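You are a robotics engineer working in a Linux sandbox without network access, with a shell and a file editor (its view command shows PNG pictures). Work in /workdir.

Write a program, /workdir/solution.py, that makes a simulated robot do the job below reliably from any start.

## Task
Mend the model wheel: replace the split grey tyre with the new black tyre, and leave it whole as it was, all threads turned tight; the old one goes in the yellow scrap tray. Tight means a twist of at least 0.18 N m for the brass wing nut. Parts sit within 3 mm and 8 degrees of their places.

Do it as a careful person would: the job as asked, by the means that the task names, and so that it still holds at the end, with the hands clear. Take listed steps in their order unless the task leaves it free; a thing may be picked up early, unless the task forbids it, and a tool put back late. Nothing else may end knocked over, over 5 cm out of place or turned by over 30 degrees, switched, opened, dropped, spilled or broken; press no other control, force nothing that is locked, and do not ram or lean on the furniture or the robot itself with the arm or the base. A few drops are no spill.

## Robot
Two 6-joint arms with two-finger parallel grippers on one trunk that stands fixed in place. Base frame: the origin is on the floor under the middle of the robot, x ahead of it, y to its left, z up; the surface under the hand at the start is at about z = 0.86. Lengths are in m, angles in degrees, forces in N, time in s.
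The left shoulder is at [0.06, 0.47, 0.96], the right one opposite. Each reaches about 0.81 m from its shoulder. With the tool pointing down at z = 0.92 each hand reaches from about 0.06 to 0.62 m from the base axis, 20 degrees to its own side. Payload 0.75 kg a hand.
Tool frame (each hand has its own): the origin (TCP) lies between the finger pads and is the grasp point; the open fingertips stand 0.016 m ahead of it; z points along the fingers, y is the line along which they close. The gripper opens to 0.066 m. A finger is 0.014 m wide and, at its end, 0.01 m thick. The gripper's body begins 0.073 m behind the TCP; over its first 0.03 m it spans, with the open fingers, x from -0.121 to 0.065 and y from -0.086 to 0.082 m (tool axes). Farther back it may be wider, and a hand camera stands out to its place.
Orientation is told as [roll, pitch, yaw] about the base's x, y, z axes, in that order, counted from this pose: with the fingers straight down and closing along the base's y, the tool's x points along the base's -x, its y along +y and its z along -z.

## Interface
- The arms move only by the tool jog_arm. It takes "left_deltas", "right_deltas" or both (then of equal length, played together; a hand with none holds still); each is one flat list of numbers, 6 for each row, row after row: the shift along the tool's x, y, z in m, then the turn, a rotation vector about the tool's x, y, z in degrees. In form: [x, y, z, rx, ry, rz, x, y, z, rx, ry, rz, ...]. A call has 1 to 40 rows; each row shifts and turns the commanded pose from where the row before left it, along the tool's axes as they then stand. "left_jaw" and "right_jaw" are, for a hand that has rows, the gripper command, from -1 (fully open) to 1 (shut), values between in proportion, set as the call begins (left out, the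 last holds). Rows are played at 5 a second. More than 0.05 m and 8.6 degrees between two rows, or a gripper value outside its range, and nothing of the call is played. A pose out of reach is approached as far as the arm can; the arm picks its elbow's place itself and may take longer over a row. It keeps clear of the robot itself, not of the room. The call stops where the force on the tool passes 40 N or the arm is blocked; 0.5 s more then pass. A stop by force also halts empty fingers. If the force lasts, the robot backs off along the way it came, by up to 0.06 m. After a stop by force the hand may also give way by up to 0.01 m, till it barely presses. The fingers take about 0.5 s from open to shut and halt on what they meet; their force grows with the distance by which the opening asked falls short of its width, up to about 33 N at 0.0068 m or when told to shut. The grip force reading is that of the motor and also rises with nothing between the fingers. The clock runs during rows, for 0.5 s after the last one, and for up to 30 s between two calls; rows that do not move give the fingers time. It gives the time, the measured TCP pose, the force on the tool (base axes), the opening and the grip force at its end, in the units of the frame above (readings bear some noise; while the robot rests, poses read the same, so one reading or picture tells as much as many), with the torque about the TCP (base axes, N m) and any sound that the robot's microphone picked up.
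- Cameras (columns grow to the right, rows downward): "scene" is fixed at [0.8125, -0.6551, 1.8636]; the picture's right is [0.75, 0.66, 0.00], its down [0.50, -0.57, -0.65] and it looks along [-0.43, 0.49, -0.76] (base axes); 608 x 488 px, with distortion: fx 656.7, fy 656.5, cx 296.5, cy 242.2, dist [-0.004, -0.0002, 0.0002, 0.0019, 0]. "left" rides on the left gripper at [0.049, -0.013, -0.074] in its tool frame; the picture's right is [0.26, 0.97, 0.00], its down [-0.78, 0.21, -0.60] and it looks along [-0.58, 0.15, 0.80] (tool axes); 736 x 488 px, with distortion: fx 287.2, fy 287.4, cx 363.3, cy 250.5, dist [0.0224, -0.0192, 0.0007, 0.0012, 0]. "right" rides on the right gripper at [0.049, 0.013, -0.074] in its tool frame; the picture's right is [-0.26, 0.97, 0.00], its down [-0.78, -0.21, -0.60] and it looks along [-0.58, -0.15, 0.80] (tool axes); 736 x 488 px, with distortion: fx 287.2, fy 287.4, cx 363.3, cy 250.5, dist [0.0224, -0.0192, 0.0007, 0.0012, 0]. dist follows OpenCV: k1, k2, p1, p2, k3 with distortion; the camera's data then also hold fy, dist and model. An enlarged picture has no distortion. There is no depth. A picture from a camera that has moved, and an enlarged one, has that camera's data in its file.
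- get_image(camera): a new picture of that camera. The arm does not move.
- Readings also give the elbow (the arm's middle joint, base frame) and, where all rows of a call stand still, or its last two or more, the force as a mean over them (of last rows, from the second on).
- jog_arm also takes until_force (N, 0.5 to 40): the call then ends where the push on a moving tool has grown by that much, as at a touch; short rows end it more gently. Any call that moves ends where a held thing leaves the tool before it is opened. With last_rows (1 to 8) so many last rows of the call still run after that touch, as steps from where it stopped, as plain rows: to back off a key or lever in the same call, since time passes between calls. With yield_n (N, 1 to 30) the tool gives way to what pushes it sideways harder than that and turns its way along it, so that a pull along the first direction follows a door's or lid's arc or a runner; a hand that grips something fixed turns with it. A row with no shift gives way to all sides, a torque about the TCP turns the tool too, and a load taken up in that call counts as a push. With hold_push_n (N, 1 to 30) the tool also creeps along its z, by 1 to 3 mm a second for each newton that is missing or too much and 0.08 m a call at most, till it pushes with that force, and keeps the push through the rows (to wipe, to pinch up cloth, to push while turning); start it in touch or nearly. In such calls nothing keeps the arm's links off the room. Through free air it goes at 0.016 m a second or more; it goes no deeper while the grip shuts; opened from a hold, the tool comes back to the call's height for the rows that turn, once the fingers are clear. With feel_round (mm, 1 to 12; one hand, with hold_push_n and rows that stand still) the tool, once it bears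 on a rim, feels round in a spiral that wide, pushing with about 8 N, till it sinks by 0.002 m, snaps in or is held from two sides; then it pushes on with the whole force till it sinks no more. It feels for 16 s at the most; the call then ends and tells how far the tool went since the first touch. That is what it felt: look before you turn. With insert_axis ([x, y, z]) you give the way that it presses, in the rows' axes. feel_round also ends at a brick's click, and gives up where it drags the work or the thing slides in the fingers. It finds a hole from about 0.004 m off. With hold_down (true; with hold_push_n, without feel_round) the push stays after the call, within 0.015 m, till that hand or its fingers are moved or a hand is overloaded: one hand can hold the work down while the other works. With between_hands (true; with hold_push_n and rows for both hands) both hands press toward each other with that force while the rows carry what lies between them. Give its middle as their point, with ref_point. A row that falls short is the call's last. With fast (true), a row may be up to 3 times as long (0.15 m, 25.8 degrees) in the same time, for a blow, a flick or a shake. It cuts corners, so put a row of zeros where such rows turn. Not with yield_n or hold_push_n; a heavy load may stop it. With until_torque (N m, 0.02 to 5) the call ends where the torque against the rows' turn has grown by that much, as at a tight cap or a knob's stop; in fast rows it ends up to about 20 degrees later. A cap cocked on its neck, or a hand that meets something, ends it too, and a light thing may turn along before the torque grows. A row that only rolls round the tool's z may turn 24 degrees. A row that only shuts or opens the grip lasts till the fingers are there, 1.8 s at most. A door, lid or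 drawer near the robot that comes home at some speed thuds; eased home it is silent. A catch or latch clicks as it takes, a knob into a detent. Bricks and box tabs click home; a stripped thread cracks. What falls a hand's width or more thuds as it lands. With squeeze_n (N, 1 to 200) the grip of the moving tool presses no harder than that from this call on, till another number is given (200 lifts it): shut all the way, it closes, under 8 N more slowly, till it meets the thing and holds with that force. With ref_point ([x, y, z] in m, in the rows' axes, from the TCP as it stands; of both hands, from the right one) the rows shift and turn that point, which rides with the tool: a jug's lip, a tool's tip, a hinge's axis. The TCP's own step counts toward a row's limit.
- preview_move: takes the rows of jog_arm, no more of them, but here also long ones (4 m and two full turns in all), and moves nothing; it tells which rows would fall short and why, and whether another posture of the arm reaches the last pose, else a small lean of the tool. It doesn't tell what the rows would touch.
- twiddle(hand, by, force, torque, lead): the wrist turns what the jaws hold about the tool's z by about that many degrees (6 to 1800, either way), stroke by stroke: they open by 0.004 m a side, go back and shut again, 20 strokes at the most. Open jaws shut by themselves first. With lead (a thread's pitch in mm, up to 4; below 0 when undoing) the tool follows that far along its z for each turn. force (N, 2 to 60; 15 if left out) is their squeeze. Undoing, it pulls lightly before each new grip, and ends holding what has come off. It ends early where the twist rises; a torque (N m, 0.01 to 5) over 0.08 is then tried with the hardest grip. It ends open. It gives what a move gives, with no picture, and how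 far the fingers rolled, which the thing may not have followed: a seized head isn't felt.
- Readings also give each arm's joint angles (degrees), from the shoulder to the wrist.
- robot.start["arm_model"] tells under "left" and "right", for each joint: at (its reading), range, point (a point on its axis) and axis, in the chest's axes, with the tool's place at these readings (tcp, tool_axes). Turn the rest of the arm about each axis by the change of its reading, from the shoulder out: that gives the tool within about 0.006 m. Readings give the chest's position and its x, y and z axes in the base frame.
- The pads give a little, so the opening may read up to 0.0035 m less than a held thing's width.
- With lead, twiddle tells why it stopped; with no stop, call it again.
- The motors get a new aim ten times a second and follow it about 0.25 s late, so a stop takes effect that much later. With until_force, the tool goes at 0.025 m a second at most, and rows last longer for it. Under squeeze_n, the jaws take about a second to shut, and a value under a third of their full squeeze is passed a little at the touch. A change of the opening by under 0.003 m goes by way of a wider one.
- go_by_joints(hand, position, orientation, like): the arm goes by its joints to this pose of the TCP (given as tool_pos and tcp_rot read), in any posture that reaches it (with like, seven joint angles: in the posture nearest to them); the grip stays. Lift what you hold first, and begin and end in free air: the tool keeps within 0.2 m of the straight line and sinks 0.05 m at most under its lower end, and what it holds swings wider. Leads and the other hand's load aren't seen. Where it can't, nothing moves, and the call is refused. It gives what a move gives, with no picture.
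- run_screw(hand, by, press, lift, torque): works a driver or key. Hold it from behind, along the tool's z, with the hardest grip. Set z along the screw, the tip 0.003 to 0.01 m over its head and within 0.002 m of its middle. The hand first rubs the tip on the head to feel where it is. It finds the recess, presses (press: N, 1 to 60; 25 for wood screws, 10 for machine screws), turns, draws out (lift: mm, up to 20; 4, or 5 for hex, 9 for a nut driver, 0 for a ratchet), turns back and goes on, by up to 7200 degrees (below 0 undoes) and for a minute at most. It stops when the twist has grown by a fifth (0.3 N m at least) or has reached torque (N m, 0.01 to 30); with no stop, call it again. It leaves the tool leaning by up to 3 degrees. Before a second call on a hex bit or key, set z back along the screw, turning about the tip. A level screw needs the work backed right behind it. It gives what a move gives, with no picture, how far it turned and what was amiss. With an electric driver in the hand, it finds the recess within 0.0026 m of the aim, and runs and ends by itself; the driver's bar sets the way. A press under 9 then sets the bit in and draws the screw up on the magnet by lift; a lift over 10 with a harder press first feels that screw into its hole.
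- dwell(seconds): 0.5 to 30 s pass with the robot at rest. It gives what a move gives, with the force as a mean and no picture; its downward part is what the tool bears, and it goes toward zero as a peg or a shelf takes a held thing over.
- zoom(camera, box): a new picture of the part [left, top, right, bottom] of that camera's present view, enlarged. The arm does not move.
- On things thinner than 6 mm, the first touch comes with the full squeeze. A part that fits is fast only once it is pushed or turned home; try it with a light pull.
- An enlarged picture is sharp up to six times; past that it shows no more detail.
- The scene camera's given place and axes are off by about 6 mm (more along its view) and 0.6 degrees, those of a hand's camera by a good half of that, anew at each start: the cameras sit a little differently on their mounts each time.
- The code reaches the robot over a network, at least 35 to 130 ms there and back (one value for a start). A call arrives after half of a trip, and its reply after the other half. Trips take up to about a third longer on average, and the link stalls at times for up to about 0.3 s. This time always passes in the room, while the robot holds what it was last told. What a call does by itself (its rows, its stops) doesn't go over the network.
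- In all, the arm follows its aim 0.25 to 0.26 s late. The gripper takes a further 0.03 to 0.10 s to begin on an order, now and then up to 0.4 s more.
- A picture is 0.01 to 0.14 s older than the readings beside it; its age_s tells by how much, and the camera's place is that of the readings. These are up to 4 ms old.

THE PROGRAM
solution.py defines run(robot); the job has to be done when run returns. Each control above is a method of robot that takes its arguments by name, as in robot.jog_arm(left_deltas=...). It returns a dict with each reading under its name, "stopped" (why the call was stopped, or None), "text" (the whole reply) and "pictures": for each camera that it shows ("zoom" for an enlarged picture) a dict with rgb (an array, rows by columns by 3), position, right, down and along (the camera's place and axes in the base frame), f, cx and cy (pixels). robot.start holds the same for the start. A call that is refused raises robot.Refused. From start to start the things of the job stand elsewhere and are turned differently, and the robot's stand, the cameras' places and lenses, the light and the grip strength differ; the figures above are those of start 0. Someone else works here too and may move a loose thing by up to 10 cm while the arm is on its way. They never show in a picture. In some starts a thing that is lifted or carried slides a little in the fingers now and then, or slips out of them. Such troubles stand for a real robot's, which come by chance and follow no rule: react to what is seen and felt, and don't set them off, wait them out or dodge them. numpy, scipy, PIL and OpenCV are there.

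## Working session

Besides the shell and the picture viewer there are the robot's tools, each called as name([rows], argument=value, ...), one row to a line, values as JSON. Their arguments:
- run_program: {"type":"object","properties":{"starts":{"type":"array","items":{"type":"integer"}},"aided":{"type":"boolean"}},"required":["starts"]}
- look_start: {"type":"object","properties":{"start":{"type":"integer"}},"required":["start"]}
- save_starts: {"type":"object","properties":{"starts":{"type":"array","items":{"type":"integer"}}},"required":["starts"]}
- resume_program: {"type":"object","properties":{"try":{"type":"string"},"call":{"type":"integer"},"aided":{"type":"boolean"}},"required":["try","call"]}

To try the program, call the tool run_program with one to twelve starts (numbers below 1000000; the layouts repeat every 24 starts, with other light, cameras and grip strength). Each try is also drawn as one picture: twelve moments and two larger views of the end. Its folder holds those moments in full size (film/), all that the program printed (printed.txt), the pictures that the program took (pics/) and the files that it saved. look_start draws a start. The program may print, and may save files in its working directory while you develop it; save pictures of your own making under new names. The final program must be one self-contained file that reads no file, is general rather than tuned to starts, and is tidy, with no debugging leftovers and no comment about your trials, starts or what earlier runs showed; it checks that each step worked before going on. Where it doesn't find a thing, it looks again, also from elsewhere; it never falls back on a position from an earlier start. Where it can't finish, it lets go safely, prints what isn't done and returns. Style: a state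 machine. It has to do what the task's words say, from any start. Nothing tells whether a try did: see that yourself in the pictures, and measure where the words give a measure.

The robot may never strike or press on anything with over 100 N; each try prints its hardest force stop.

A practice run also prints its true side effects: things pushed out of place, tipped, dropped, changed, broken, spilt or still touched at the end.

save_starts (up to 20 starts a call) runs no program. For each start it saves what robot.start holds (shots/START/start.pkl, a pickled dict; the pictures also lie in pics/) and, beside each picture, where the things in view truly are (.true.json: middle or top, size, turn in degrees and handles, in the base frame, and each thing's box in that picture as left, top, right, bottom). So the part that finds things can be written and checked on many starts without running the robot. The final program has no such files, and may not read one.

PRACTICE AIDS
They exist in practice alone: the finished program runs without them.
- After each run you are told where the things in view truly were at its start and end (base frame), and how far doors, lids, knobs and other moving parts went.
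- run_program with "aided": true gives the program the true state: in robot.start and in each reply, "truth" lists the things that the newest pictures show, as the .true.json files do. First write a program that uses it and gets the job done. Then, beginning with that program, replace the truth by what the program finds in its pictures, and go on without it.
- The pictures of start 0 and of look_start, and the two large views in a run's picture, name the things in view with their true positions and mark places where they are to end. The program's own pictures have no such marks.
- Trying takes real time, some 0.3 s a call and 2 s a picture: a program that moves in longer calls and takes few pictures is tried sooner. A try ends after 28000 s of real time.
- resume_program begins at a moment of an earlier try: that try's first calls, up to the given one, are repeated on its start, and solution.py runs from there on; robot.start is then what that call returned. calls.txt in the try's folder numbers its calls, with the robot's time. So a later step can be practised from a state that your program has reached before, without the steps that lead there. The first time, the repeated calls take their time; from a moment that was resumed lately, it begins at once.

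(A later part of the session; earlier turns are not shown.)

View /workdir/tmp/m0.png

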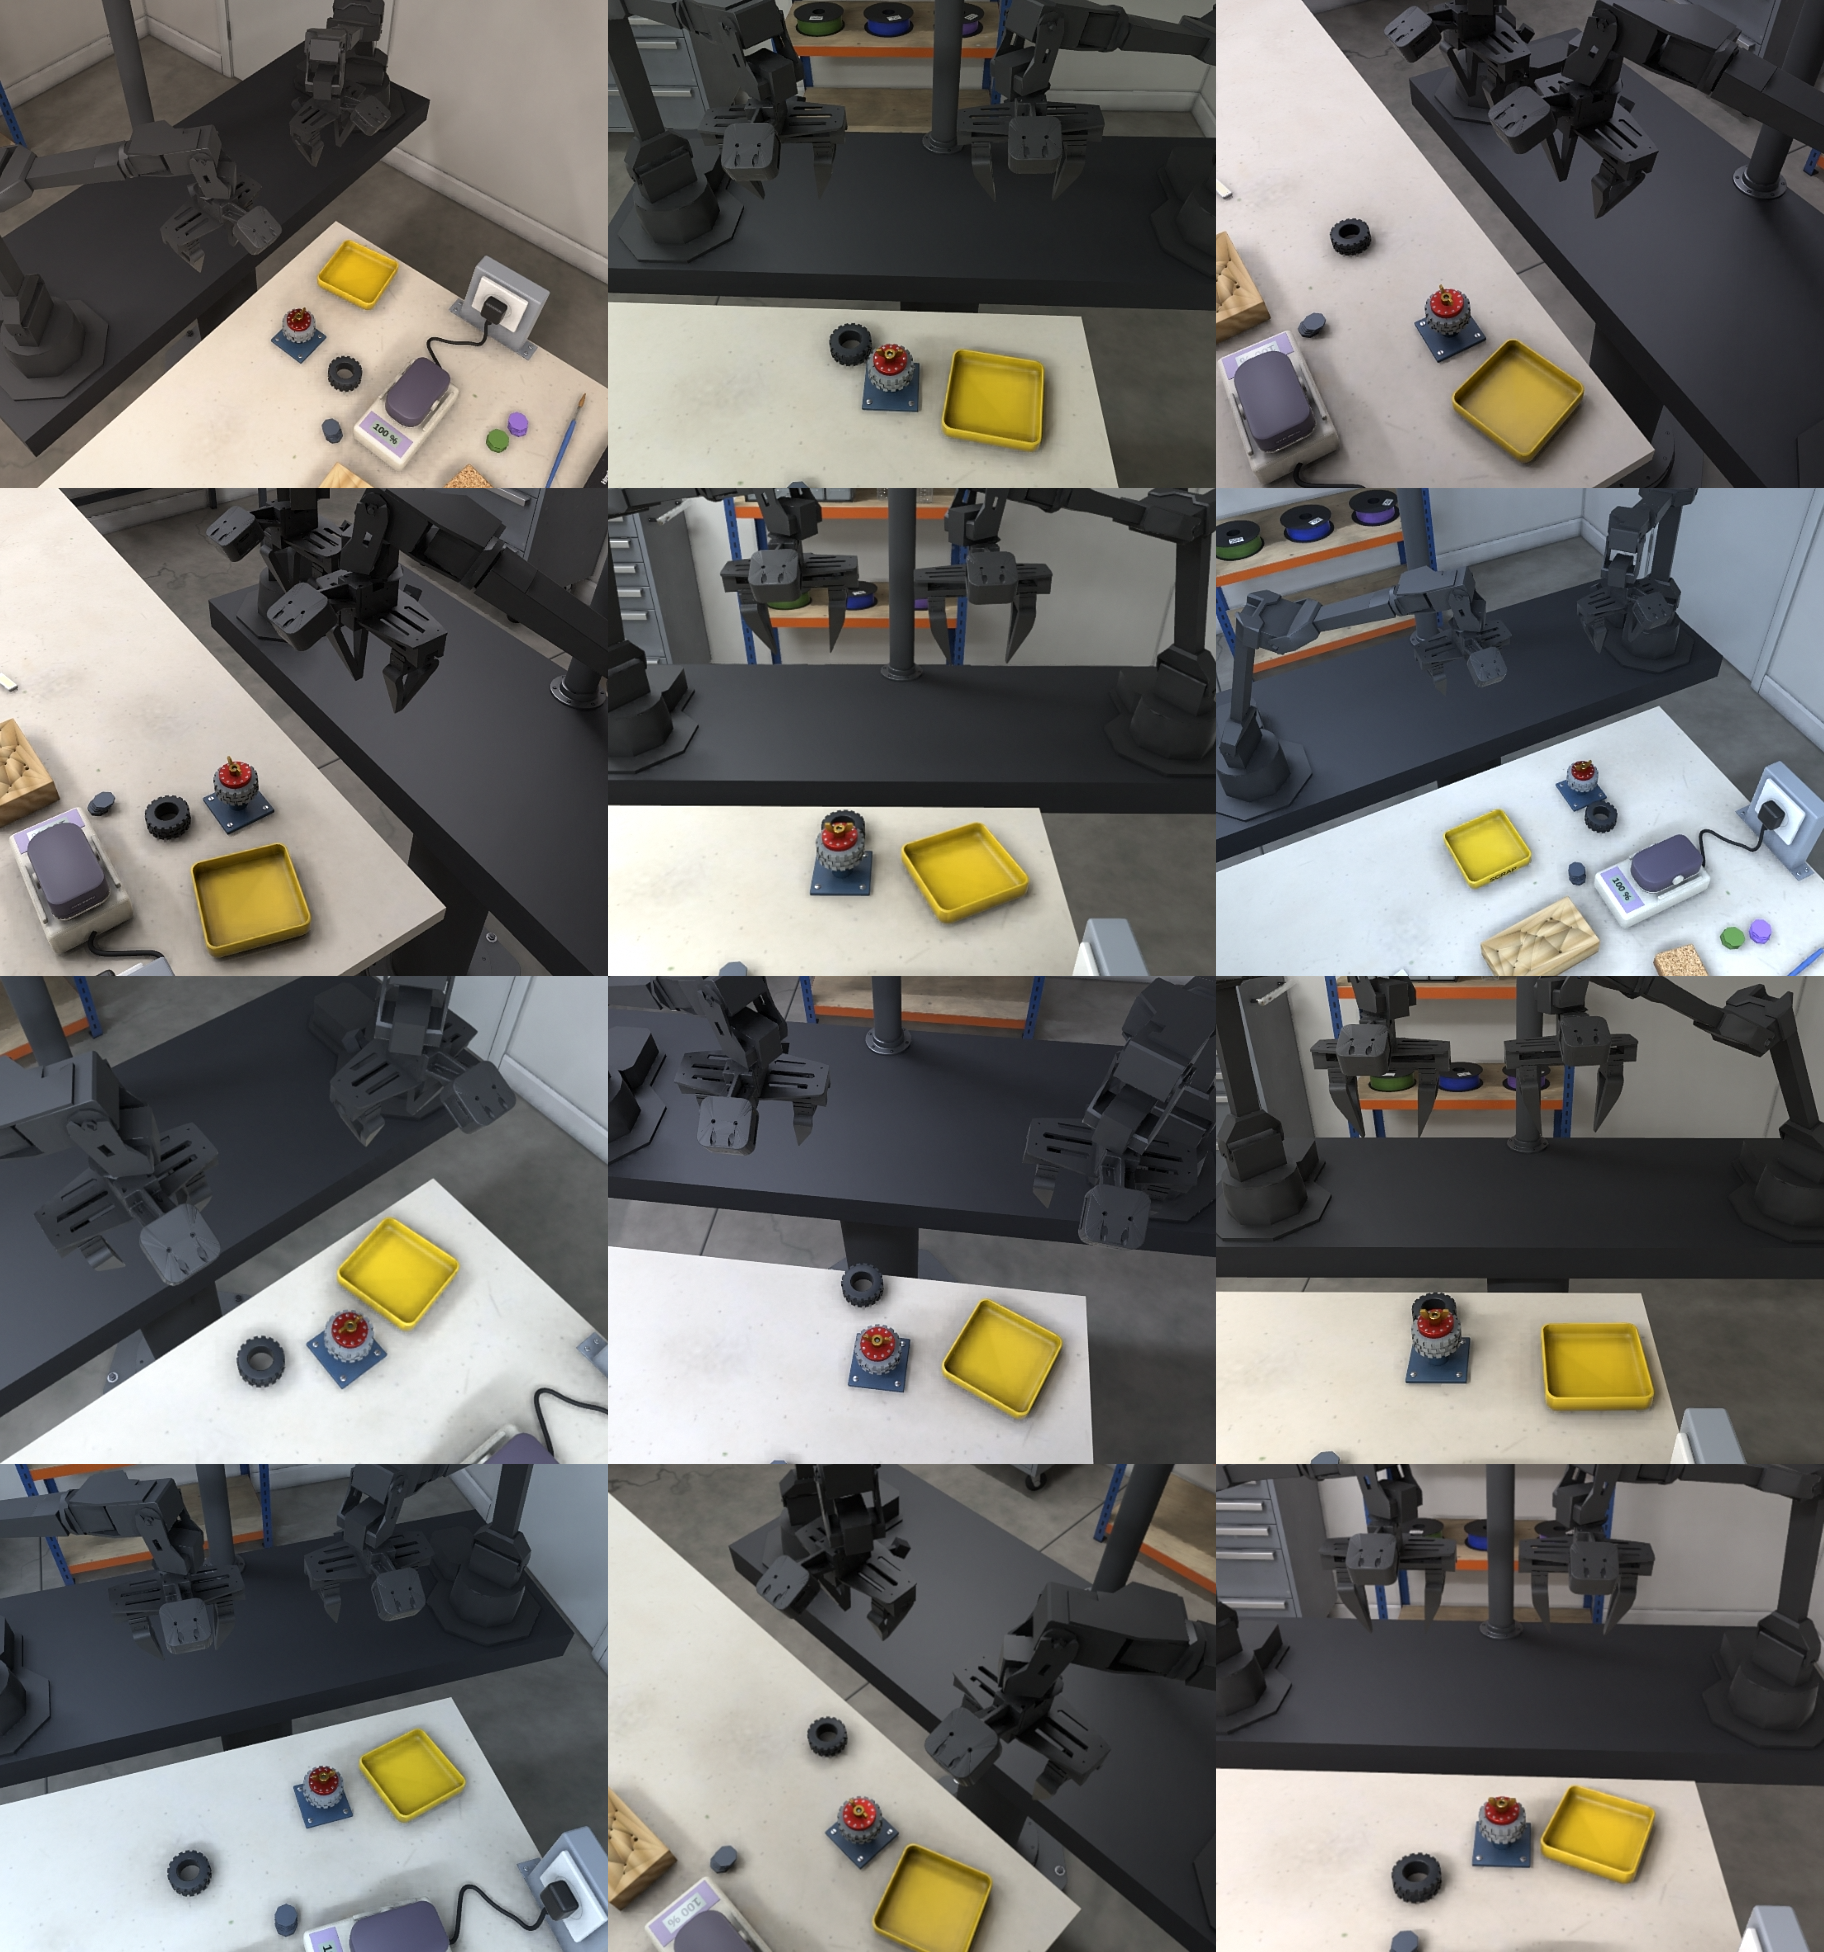

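View /workdir/tmp/m1.png

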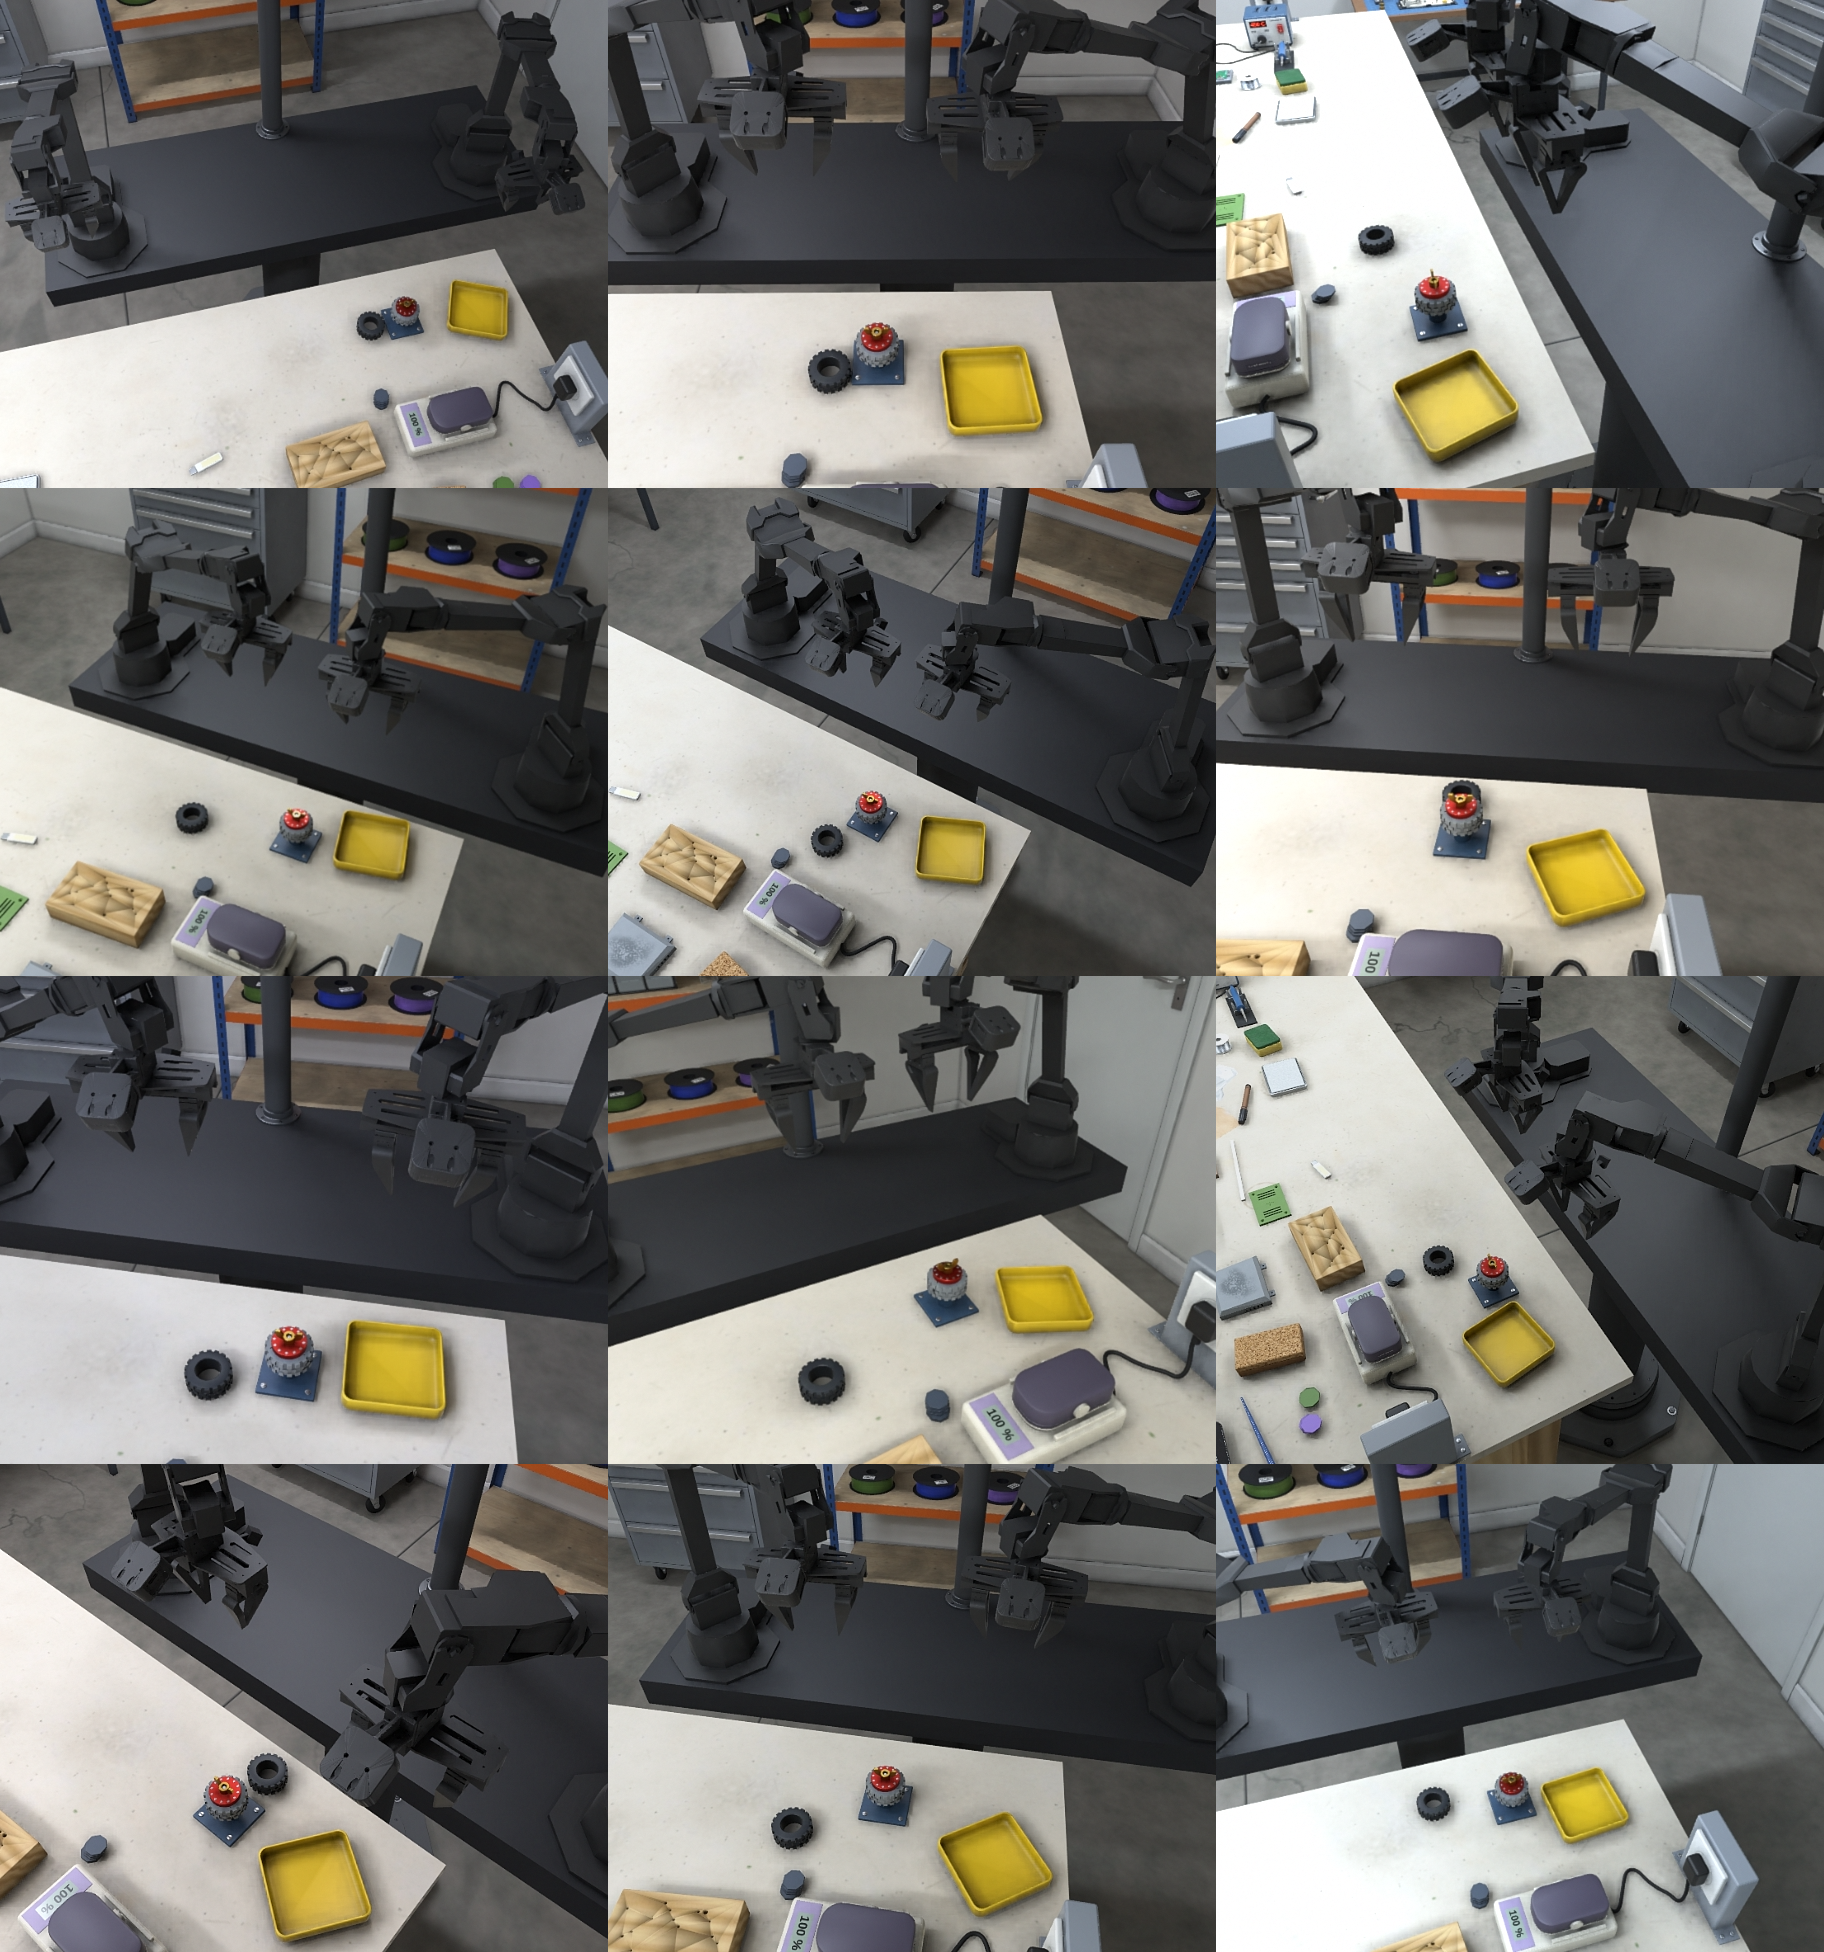

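```bash
cd /workdir; python3 -c "
import json,pickle,numpy as np
for i in range(24):
    d=pickle.load(open(f'shots/{i}/start.pkl','rb'))
    T={}
    for c in ['left','right','scene']:
        for t in json.load(open(f'shots/{i}/pics/000_{c}.true.json'))['things']:
            if 'centre' in t: T[t['name']]=t
    s=f'{i:2d} '
    for n in ['split grey tyre','brass wing nut','new black tyre','yellow scrap tray']:
        t=T.get(n)
        s+=f\"{n.split()[1]} {t['centre']} {t['yaw']} \" if t else 'none '
    print(s)
    print('      ',[T[n]['size'] for n in ['split grey tyre','red bead ring','brass wing nut','new black tyre','yellow scrap tray'] if n in T], d['left_tool_pos'],d['right_tool_pos'],d['chest position'],d['pictures']['scene']['position'])
    print('      ',[ (n,t['centre'][:2]) for n,t in T.items() if n not in ['split grey tyre','red bead ring','brass wing nut','new black tyre','yellow scrap tray'] and np.hypot(t['centre'][0]-T['brass wing nut']['centre'][0],t['centre'][1]-T['brass wing nut']['centre'][1])<0.22])
"
```

```text
 0 grey [0.4, -0.17, 0.906] -90.0 wing [0.4, -0.17, 0.935] -90.0 black [0.509, -0.176, 0.872] 136.0 scrap [0.395, 0.01, 0.872] -81.0 
       [[0.058, 0.058, 0.024], [0.042, 0.042, 0.008], [0.034, 0.014, 0.017], [0.058, 0.058, 0.024], [0.12, 0.12, 0.024]] [0.2851, 0.0457, 1.1058] [0.3226, -0.2659, 1.1331] [0.0001, -0.0, 0.9601] [ 0.8125 -0.6551  1.8636]
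       [('failed grey print with shifted layers', [0.556, -0.269]), ('right catch of the spare battery', [0.597, -0.15])]
 1 grey [0.4, -0.07, 0.906] -90.0 wing [0.4, -0.07, 0.935] -90.0 black [0.342, -0.13, 0.872] -162.0 scrap [0.419, 0.062, 0.872] -99.0 
       [[0.058, 0.058, 0.024], [0.042, 0.042, 0.008], [0.034, 0.014, 0.017], [0.058, 0.058, 0.024], [0.12, 0.12, 0.024]] [0.2765, 0.0832, 1.1061] [0.2973, -0.1918, 1.1076] [-0.0001, 0.0001, 0.9604] [ 0.8274 -0.0217  1.5357]
       [('failed grey print with shifted layers', [0.556, -0.169]), ('right catch of the spare battery', [0.596, -0.05])]
 2 grey [0.4, 0.03, 0.906] -90.0 wing [0.4, 0.03, 0.935] -90.0 black [0.452, -0.194, 0.872] -25.0 scrap [0.376, 0.167, 0.872] -70.0 
       [[0.058, 0.058, 0.024], [0.042, 0.042, 0.008], [0.034, 0.014, 0.017], [0.058, 0.058, 0.024], [0.12, 0.12, 0.024]] [0.2671, 0.112, 1.1069] [0.2688, -0.1049, 1.1063] [0.0001, 0.0002, 0.9599] [0.5986 0.5212 1.5769]
       [('failed grey print with shifted layers', [0.556, -0.069]), ('right catch of the spare battery', [0.596, 0.05])]
 3 grey [0.4, -0.07, 0.906] -90.0 wing [0.4, -0.07, 0.935] -90.0 black [0.491, -0.095, 0.872] -75.0 scrap [0.462, 0.07, 0.872] -106.0 
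       [[0.058, 0.058, 0.024], [0.042, 0.042, 0.008], [0.034, 0.014, 0.017], [0.058, 0.058, 0.024], [0.12, 0.12, 0.024]] [0.2843, 0.0521, 1.1065] [0.2633, -0.1187, 1.1072] [0.0, 0.0, 0.96] [0.6447 0.4655 1.5386]
       [('right catch of the spare battery', [0.597, -0.05]), ('failed grey print with shifted layers', [0.556, -0.169])]
 4 grey [0.4, -0.07, 0.906] -90.0 wing [0.4, -0.07, 0.935] -90.0 black [0.332, -0.074, 0.872] 77.0 scrap [0.403, 0.079, 0.872] -65.0 
       [[0.058, 0.058, 0.024], [0.042, 0.042, 0.008], [0.034, 0.014, 0.017], [0.058, 0.058, 0.024], [0.12, 0.12, 0.024]] [0.2733, 0.0931, 1.1069] [0.2636, -0.1188, 1.1073] [0.0001, 0.0001, 0.96] [0.9167 0.0086 1.3968]
       [('failed grey print with shifted layers', [0.556, -0.169]), ('right catch of the spare battery', [0.596, -0.05])]
 5 grey [0.4, 0.08, 0.906] -90.0 wing [0.4, 0.08, 0.935] -90.0 black [0.474, 0.078, 0.872] -139.0 scrap [0.443, -0.136, 0.872] 92.0 
       [[0.058, 0.058, 0.024], [0.042, 0.042, 0.008], [0.034, 0.014, 0.017], [0.058, 0.058, 0.024], [0.12, 0.12, 0.024]] [0.2923, 0.1996, 1.1078] [0.2772, -0.0799, 1.1065] [-0.0001, 0.0001, 0.96] [ 1.0459 -0.3734  1.8311]
       [('right catch of the spare battery', [0.596, 0.1]), ('failed grey print with shifted layers', [0.556, -0.019])]
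 6 grey [0.4, 0.08, 0.906] -90.0 wing [0.4, 0.08, 0.935] -90.0 black [0.353, -0.015, 0.872] -162.0 scrap [0.36, 0.198, 0.872] -77.0 
       [[0.058, 0.058, 0.024], [0.042, 0.042, 0.008], [0.034, 0.014, 0.017], [0.058, 0.058, 0.024], [0.12, 0.12, 0.024]] [0.2947, 0.1961, 1.1078] [0.2778, -0.0774, 1.106] [0.0, 0.0001, 0.96] [ 0.6101 -0.1498  1.6209]
       [('right catch of the spare battery', [0.596, 0.1]), ('failed grey print with shifted layers', [0.556, -0.019])]
 7 grey [0.45, 0.08, 0.906] -90.0 wing [0.45, 0.08, 0.935] -90.0 black [0.346, 0.041, 0.872] -160.0 scrap [0.428, 0.236, 0.872] -115.0 
       [[0.058, 0.058, 0.024], [0.042, 0.042, 0.008], [0.034, 0.014, 0.017], [0.058, 0.058, 0.024], [0.12, 0.12, 0.024]] [0.3518, 0.2896, 1.1077] [0.2831, -0.0552, 1.1063] [0.0, 0.0001, 0.9602] [0.7381 0.1564 1.6366]
       [('right catch of the spare battery', [0.646, 0.1]), ('failed grey print with shifted layers', [0.606, -0.019])]
 8 grey [0.45, -0.12, 0.906] -90.0 wing [0.45, -0.12, 0.935] -90.0 black [0.376, -0.134, 0.872] 82.0 scrap [0.466, 0.066, 0.872] -89.0 
       [[0.058, 0.058, 0.024], [0.042, 0.042, 0.008], [0.034, 0.014, 0.017], [0.058, 0.058, 0.024], [0.12, 0.12, 0.024]] [0.2854, 0.0441, 1.1059] [0.3029, -0.1825, 1.1078] [-0.0001, -0.0, 0.96] [ 0.9635 -0.0272  1.3997]
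       [('failed grey print with shifted layers', [0.606, -0.219]), ('right catch of the spare battery', [0.646, -0.1])]
 9 grey [0.4, 0.03, 0.906] -90.0 wing [0.4, 0.03, 0.935] -90.0 black [0.459, -0.179, 0.872] -6.0 scrap [0.398, 0.171, 0.872] -76.0 
       [[0.058, 0.058, 0.024], [0.042, 0.042, 0.008], [0.034, 0.014, 0.017], [0.058, 0.058, 0.024], [0.12, 0.12, 0.024]] [0.2669, 0.1114, 1.1063] [0.2657, -0.1127, 1.1066] [-0.0, -0.0001, 0.9601] [ 0.7986 -0.1175  1.6554]
       [('failed grey print with shifted layers', [0.556, -0.069]), ('right catch of the spare battery', [0.596, 0.05])]
10 grey [0.4, 0.03, 0.906] -90.0 wing [0.4, 0.03, 0.935] -90.0 black [0.336, -0.115, 0.872] -154.0 scrap [0.403, 0.166, 0.872] -69.0 
       [[0.058, 0.058, 0.024], [0.042, 0.042, 0.008], [0.034, 0.014, 0.017], [0.058, 0.058, 0.024], [0.12, 0.12, 0.024]] [0.3065, 0.1772, 1.1072] [0.276, -0.0853, 1.1065] [-0.0001, -0.0001, 0.9599] [0.6048 0.308  1.6487]
       [('right catch of the spare battery', [0.596, 0.05]), ('failed grey print with shifted layers', [0.556, -0.069])]
11 grey [0.4, 0.03, 0.906] -90.0 wing [0.4, 0.03, 0.935] -90.0 black [0.464, -0.068, 0.872] -61.0 scrap [0.384, 0.152, 0.872] -112.0 
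       [[0.058, 0.058, 0.024], [0.042, 0.042, 0.008], [0.034, 0.014, 0.017], [0.058, 0.058, 0.024], [0.12, 0.12, 0.024]] [0.2638, 0.1178, 1.1067] [0.2681, -0.1065, 1.1072] [-0.0002, 0.0001, 0.9598] [0.9431 0.0584 1.47  ]
       [('failed grey print with shifted layers', [0.556, -0.069]), ('right catch of the spare battery', [0.596, 0.05])]
12 grey [0.45, 0.13, 0.906] -90.0 wing [0.45, 0.13, 0.935] -90.0 black [0.449, 0.06, 0.872] 147.0 scrap [0.467, 0.291, 0.872] -116.0 
       [[0.058, 0.058, 0.024], [0.042, 0.042, 0.008], [0.034, 0.014, 0.017], [0.058, 0.058, 0.024], [0.12, 0.12, 0.024]] [0.3841, 0.3647, 1.1082] [0.3006, -0.471, 1.1574] [-0.0001, -0.0, 0.9599] [ 1.0687 -0.253   2.084 ]
       []
13 grey [0.4, -0.07, 0.906] -90.0 wing [0.4, -0.07, 0.935] -90.0 black [0.42, -0.136, 0.872] 12.0 scrap [0.45, 0.079, 0.872] -87.0 
       [[0.058, 0.058, 0.024], [0.042, 0.042, 0.008], [0.034, 0.014, 0.017], [0.058, 0.058, 0.024], [0.12, 0.12, 0.024]] [0.2818, 0.0625, 1.1062] [0.3096, -0.1707, 1.1437] [0.0001, 0.0001, 0.96] [ 0.841  -0.0373  1.5519]
       [('failed grey print with shifted layers', [0.556, -0.169]), ('right catch of the spare battery', [0.597, -0.05])]
14 grey [0.4, 0.03, 0.906] -90.0 wing [0.4, 0.03, 0.935] -90.0 black [0.463, -0.179, 0.872] 118.0 scrap [0.41, 0.192, 0.872] -75.0 
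       [[0.058, 0.058, 0.024], [0.042, 0.042, 0.008], [0.034, 0.014, 0.017], [0.058, 0.058, 0.024], [0.12, 0.12, 0.024]] [0.2687, 0.1057, 1.1068] [0.272, -0.097, 1.1066] [-0.0001, -0.0, 0.96] [0.4848 0.6742 1.4686]
       [('failed grey print with shifted layers', [0.556, -0.069]), ('right catch of the spare battery', [0.596, 0.05])]
15 grey [0.4, 0.08, 0.906] -90.0 wing [0.4, 0.08, 0.935] -90.0 black [0.435, -0.11, 0.872] 102.0 scrap [0.359, 0.206, 0.872] -79.0 
       [[0.058, 0.058, 0.024], [0.042, 0.042, 0.008], [0.034, 0.014, 0.017], [0.058, 0.058, 0.024], [0.12, 0.12, 0.024]] [0.3135, 0.1617, 1.1072] [0.2806, -0.0679, 1.1068] [0.0002, 0.0001, 0.9601] [1.0833 0.3704 1.7806]
       [('right catch of the spare battery', [0.596, 0.1]), ('failed grey print with shifted layers', [0.556, -0.019])]
16 grey [0.4, 0.03, 0.906] -90.0 wing [0.4, 0.03, 0.935] -90.0 black [0.485, -0.014, 0.872] -83.0 scrap [0.387, 0.191, 0.872] -66.0 
       [[0.058, 0.058, 0.024], [0.042, 0.042, 0.008], [0.034, 0.014, 0.017], [0.058, 0.058, 0.024], [0.12, 0.12, 0.024]] [0.2598, 0.1267, 1.1068] [0.2815, -0.0656, 1.1062] [-0.0001, 0.0001, 0.96] [0.8967 0.3992 1.9408]
       [('failed grey print with shifted layers', [0.556, -0.069]), ('right catch of the spare battery', [0.596, 0.05])]
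17 grey [0.4, -0.07, 0.906] -90.0 wing [0.4, -0.07, 0.935] -90.0 black [0.329, -0.082, 0.872] 108.0 scrap [0.46, 0.096, 0.872] -68.0 
       [[0.058, 0.058, 0.024], [0.042, 0.042, 0.008], [0.034, 0.014, 0.017], [0.058, 0.058, 0.024], [0.12, 0.12, 0.024]] [0.2674, 0.1101, 1.1067] [0.3051, -0.1788, 1.1275] [0.0002, -0.0, 0.9599] [0.9432 0.0345 1.4405]
       [('failed grey print with shifted layers', [0.556, -0.169])]
18 grey [0.4, 0.13, 0.906] -90.0 wing [0.4, 0.13, 0.935] -90.0 black [0.427, 0.035, 0.872] 33.0 scrap [0.379, 0.256, 0.872] -88.0 
       [[0.058, 0.058, 0.024], [0.042, 0.042, 0.008], [0.034, 0.014, 0.017], [0.058, 0.058, 0.024], [0.12, 0.12, 0.024]] [0.3241, 0.2645, 1.1081] [0.286, -0.0394, 1.1059] [0.0001, 0.0001, 0.9601] [0.8437 0.214  1.5286]
       [('right catch of the spare battery', [0.596, 0.15]), ('failed grey print with shifted layers', [0.556, 0.031])]
19 grey [0.4, 0.03, 0.906] -90.0 wing [0.4, 0.03, 0.935] -90.0 black [0.463, -0.184, 0.872] -45.0 scrap [0.461, 0.157, 0.872] -113.0 
       [[0.058, 0.058, 0.024], [0.042, 0.042, 0.008], [0.034, 0.014, 0.017], [0.058, 0.058, 0.024], [0.12, 0.12, 0.024]] [0.2707, 0.1031, 1.1286] [0.2703, -0.1013, 1.1069] [0.0001, 0.0001, 0.96] [ 0.9378 -0.2925  1.4532]
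       [('failed grey print with shifted layers', [0.556, -0.069]), ('right catch of the spare battery', [0.596, 0.05])]
20 grey [0.4, 0.08, 0.906] -90.0 wing [0.4, 0.08, 0.935] -90.0 black [0.469, -0.015, 0.872] 165.0 scrap [0.432, 0.205, 0.872] -79.0 
       [[0.058, 0.058, 0.024], [0.042, 0.042, 0.008], [0.034, 0.014, 0.017], [0.058, 0.058, 0.024], [0.12, 0.12, 0.024]] [0.3023, 0.1838, 1.1075] [0.2786, -0.0767, 1.1064] [0.0001, 0.0001, 0.9599] [0.6889 0.7301 1.8577]
       [('right catch of the spare battery', [0.596, 0.1]), ('failed grey print with shifted layers', [0.556, -0.019])]
21 grey [0.4, 0.03, 0.906] -90.0 wing [0.4, 0.03, 0.935] -90.0 black [0.322, 0.032, 0.872] -43.0 scrap [0.407, 0.186, 0.872] -125.0 
       [[0.058, 0.058, 0.024], [0.042, 0.042, 0.008], [0.034, 0.014, 0.017], [0.058, 0.058, 0.024], [0.12, 0.12, 0.024]] [0.3379, 0.2469, 1.1072] [0.2817, -0.0629, 1.1063] [0.0001, 0.0, 0.9599] [0.6476 0.3651 1.6246]
       [('failed grey print with shifted layers', [0.556, -0.069]), ('right catch of the spare battery', [0.596, 0.05])]
22 grey [0.4, -0.07, 0.906] -90.0 wing [0.4, -0.07, 0.935] -90.0 black [0.472, -0.194, 0.872] 162.0 scrap [0.479, 0.095, 0.872] -56.0 
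       [[0.058, 0.058, 0.024], [0.042, 0.042, 0.008], [0.034, 0.014, 0.017], [0.058, 0.058, 0.024], [0.12, 0.12, 0.024]] [0.2765, 0.0817, 1.1068] [0.297, -0.192, 1.1074] [0.0, -0.0001, 0.9601] [0.8978 0.0328 1.5743]
       [('failed grey print with shifted layers', [0.556, -0.169]), ('right catch of the spare battery', [0.596, -0.05])]
23 grey [0.45, 0.08, 0.906] -90.0 wing [0.45, 0.08, 0.935] -90.0 black [0.419, -0.053, 0.872] 41.0 scrap [0.494, 0.198, 0.872] -86.0 
       [[0.058, 0.058, 0.024], [0.042, 0.042, 0.008], [0.034, 0.014, 0.017], [0.058, 0.058, 0.024], [0.12, 0.12, 0.024]] [0.3086, 0.173, 1.1075] [0.2822, -0.063, 1.1061] [0.0, -0.0, 0.9602] [ 1.0745 -0.1096  1.8379]
       [('right catch of the spare battery', [0.646, 0.1]), ('failed grey print with shifted layers', [0.606, -0.019])]
```

```bash
cd /workdir; cat > base.py <<'EOF'
import numpy as np, cv2, pickle, time
from scipy.spatial.transform import Rotation as Rot
R0 = np.diag([-1.0, 1.0, -1.0])
def rot_of(rpy): return Rot.from_euler('xyz', rpy, degrees=True).as_matrix() @ R0
def rpy_of(R): return Rot.from_matrix(R @ R0.T).as_euler('xyz', degrees=True)
def down(yaw): return rot_of([0,0,yaw])
def pose(r,h): return np.array(r[h+'_tool_pos']), rot_of(r[h+'_tcp_rot'])
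def rows_between(p0,Ra,p1,Rb,step=0.03,astep=8.0):
    rv = Rot.from_matrix(Ra.T@Rb).as_rotvec()
    n = max(1,int(np.ceil(np.linalg.norm(p1-p0)/step)),int(np.ceil(np.degrees(np.linalg.norm(rv))/astep)))
    rows=[];R=Ra.copy();dR=Rot.from_rotvec(rv/n).as_matrix()
    for i in range(n):
        rows+=list(R.T@(p1-p0)/n)+list(np.degrees(rv/n)); R=R@dR
    return [float(x) for x in rows]
def brief(r,h):
    return f"t={r['clock']} p={r[h+'_tool_pos']} r={r[h+'_tcp_rot']} F={r[h+'_ft_force']} T={r[h+'_torque']} gap={r[h+'_finger_gap']} gf={r[h+'_grip_force']} stop={r['stopped']}"
EOF
cat > body.py <<'EOF'
def project(pic,P):
    d=np.array(P)-pic['position']; z=d@pic['along']
    return pic['cx']+pic['f']*(d@pic['right'])/z, pic['cy']+pic['f']*(d@pic['down'])/z
def run(robot):
    r=robot.start
    T={t['name']:t for t in r['truth']} if isinstance(r['truth'],list) else None
    print(type(r['truth']), r['truth'])
    W=np.array([0.4,-0.07,0.91])
    sc=r['pictures']['scene']
    u,v=project(sc,W)
    z=robot.zoom(camera='scene',box=[int(u-55),int(v-50),int(u+55),int(v+50)])
    print(z['text'], {k:(v.shape if k=='rgb' else v) for k,v in z['pictures']['zoom'].items()})
    h='right'
    p,R=pose(r,h)
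    for tgt,yaw in [([0.36,-0.07,1.05],0),([0.40,-0.07,1.02],0),([0.40,-0.07,0.985],0)]:
        tgt=np.array(tgt)
        r=robot.jog_arm(**{h+'_deltas':rows_between(p,R,tgt,down(yaw))})
        print(tgt,brief(r,h),list(r['pictures'].keys()) if 'pictures' in r else None)
        p,R=tgt,down(yaw)
        g=robot.get_image(camera=h)
        u,v=project(g['pictures'][h],W)
        z=robot.zoom(camera=h,box=[int(u-110),int(v-100),int(u+110),int(v+100)])
        print({k:(v.shape if k=='rgb' else v) for k,v in z['pictures']['zoom'].items()})
    print(r['text'])
    for i in range(3):
        r=robot.jog_arm(**{h+'_deltas':[0.0]*6}); print(brief(r,h))
    for d in [[0.001,0,0]]*6+[[-0.001,0,0]]*8+[[0,0.001,0]]*6+[[0,-0.001,0]]*8+[[0,0,-0.001]]*10+[[0,0,0.001]]*10:
        r=robot.jog_arm(**{h+'_deltas':d+[0,0,0]}); print(d,brief(r,h))
    print(r['text'])
    print(g['text'])
EOF
cat base.py body.py > solution.py
```

```text
(no output)
```

run_program(starts=[4], aided=true)

```text
start 4: the program ran to its end; ended at 44 s after 61 calls; force stops 0; side effects: none; picture: runs/003_start4/film.png
truly, at the start (base frame, m): new black tyre middle [0.332, -0.074, 0.872], turned 77.0 degrees; red bead ring middle [0.4, -0.07, 0.922], turned -90.0 degrees; brass wing nut middle [0.4, -0.07, 0.935], turned -90.0 degrees; split grey tyre middle [0.4, -0.07, 0.906], turned -90.0 degrees; yellow scrap tray top [0.403, 0.079, 0.864], turned -65.0 degrees; yellow scrap tray middle [0.403, 0.079, 0.872], turned -65.0 degrees; failed grey print with shifted layers middle [0.556, -0.169, 0.867], turned 164.0 degrees; right catch of the spare battery middle [0.596, -0.05, 0.919], slid to -0.0 (shut 0.0, open 0.003); battery charger plug middle [0.65, 0.148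, 0.96], turned 0.0 degrees; battery charger cord middle [0.625, 0.09, 0.874]; spare drill battery middle [0.63, -0.05, 0.918], turned 0.0 degrees; battery charger middle [0.63, -0.07, 0.884], turned 0.0 degrees
truly, at the end (base frame, m): new black tyre middle [0.332, -0.074, 0.872], turned 77.0 degrees; red bead ring middle [0.4, -0.07, 0.922], turned -90.0 degrees; brass wing nut middle [0.4, -0.07, 0.935], turned -90.0 degrees; split grey tyre middle [0.4, -0.07, 0.906], turned -90.0 degrees; yellow scrap tray top [0.403, 0.079, 0.864], turned -65.0 degrees; silver wheel rim middle [0.4, -0.07, 0.912], turned -90.0 degrees; yellow scrap tray middle [0.403, 0.079, 0.872], turned -65.0 degrees; right catch of the spare battery middle [0.596, -0.05, 0.919], slid to -0.0 (shut 0.0, open 0.003); failed grey print with shifted layers middle [0.556, -0.169, 0.867], turned 164.0 degrees; spare drill battery middle [0.63, -0.05, 0.918], turned 0.0 degrees; battery charger middle [0.63, -0.07, 0.884], turned 0.0 degrees; battery charger cord middle [0.625, 0.09, 0.874]; battery charger plug middle [0.65, 0.148, 0.96], turned 0.0 degrees; wooden backing block middle [0.65, -0.29, 0.879], turned 94.0 degrees; failed green print with shifted layers middle [0.765, -0.008, 0.864], turned 90.0 degrees; failed purple print with shifted layers middle [0.776, 0.038, 0.866], turned 127.0 degrees
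truly, parts that move: right catch of the spare battery slides from 0 (shut) to 3 (open) mm: -0 at the start, -0 to -0 on the way, -0 at the end
, -0.0707, 0.982] r=[-0.9, 0.9, 0.0] F=[-1.8, -2.0, -2.9] T=[0.1, -0.13, 0.0] gap=0.0661 gf=0.0 stop=None
[0, 0, -0.001] t=35.3 p=[0.4012, -0.0708, 0.9842] r=[-0.8, 0.8, 0.0] F=[-1.7, -3.0, -2.8] T=[0.08, -0.11, -0.03] gap=0.0661 gf=0.0 stop=None
[0, 0, -0.001] t=36.0 p=[0.4013, -0.0707, 0.9845] r=[-0.8, 0.8, 0.0] F=[-2.2, -2.3, -3.1] T=[0.13, -0.08, 0.0] gap=0.0661 gf=0.0 stop=None
[0, 0, 0.001] t=36.8 p=[0.4013, -0.0707, 0.9847] r=[-0.8, 0.8, 0.0] F=[1.6, 1.5, -0.5] T=[-0.03, -0.03, 0.02] gap=0.0661 gf=0.0 stop=None
[0, 0, 0.001] t=37.6 p=[0.4015, -0.0708, 0.9845] r=[-0.7, 0.8, 0.0] F=[1.0, 2.0, -0.1] T=[-0.07, 0.0, 0.01] gap=0.0661 gf=0.0 stop=None
[0, 0, 0.001] t=38.3 p=[0.4016, -0.0708, 0.9847] r=[-0.7, 0.7, 0.0] F=[-0.3, 0.7, -1.8] T=[-0.03, 0.01, 0.0] gap=0.0661 gf=0.2 stop=None
[0, 0, 0.001] t=39.1 p=[0.4016, -0.0708, 0.9848] r=[-0.7, 0.7, 0.0] F=[-0.3, 1.7, 0.8] T=[-0.11, 0.05, 0.0] gap=0.0661 gf=0.1 stop=None
[0, 0, 0.001] t=39.9 p=[0.4017, -0.0706, 0.9828] r=[-0.6, 0.7, 0.0] F=[7.9, 8.0, 2.4] T=[-0.12, 0.11, -0.04] gap=0.0661 gf=0.0 stop=None
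[0, 0, 0.001] t=40.6 p=[0.402, -0.0704, 0.9824] r=[-0.6, 0.6, 0.0] F=[5.7, 6.9, 1.8] T=[-0.14, 0.06, -0.01] gap=0.0661 gf=0.0 stop=None
[0, 0, 0.001] t=41.4 p=[0.4022, -0.0703, 0.9816] r=[-0.5, 0.6, 0.0] F=[5.6, 6.3, 1.7] T=[-0.14, 0.07, -0.05] gap=0.0661 gf=0.2 stop=None
[0, 0, 0.001] t=42.2 p=[0.4019, -0.0706, 0.9796] r=[-0.6, 0.7, 0.0] F=[5.9, 7.1, 2.8] T=[-0.14, 0.08, -0.01] gap=0.0661 gf=0.1 stop=None
[0, 0, 0.001] t=43.0 p=[0.4018, -0.0707, 0.9789] r=[-0.6, 0.7, 0.0] F=[5.7, 6.9, 2.3] T=[-0.14, 0.07, -0.02] gap=0.0661 gf=0.1 stop=None
[0, 0, 0.001] t=43.7 p=[0.4019, -0.0708, 0.9783] r=[-0.6, 0.7, 0.0] F=[4.9, 7.9, 2.3] T=[-0.1, 0.1, -0.01] gap=0.0661 gf=0.0 stop=None
clock: 43.7
left_tool_pos: [0.2736, 0.0932, 1.1072]
left_tcp_rot: [0.7, 0.6, -0.1]
left_ft_force: [0.1, 1.0, -0.2]
left_torque: [0.03, 0.0, -0.03]
left_finger_gap: 0.066
left_grip_force: 0.0
left_joint angles: [60.3, 17.5, 0.0, 57.3, 0.2, 106.2, 60.3]
left_elbow: [0.1319, 0.342, 1.2255]
right_tool_pos: [0.4019, -0.0708, 0.9783]
right_tcp_rot: [-0.6, 0.7, 0.0]
right_ft_force: [4.9, 7.9, 2.3]
right_torque: [-0.1, 0.1, -0.01]
right_finger_gap: 0.0661
right_grip_force: 0.0
right_joint angles: [49.4, 37.3, 0.0, 49.7, 0.1, 93.9, 49.3]
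right_elbow: [0.2127, -0.2938, 1.1599]
right joints allow a turn about the tool's z of: [120.0, -220.0]
chest position: [0.0001, 0.0001, 0.96]
chest axes: [[1.0, 0.0, 0.0], [0.0, 1.0, 0.0], [0.0, 0.0, 1.0]]
taken
```

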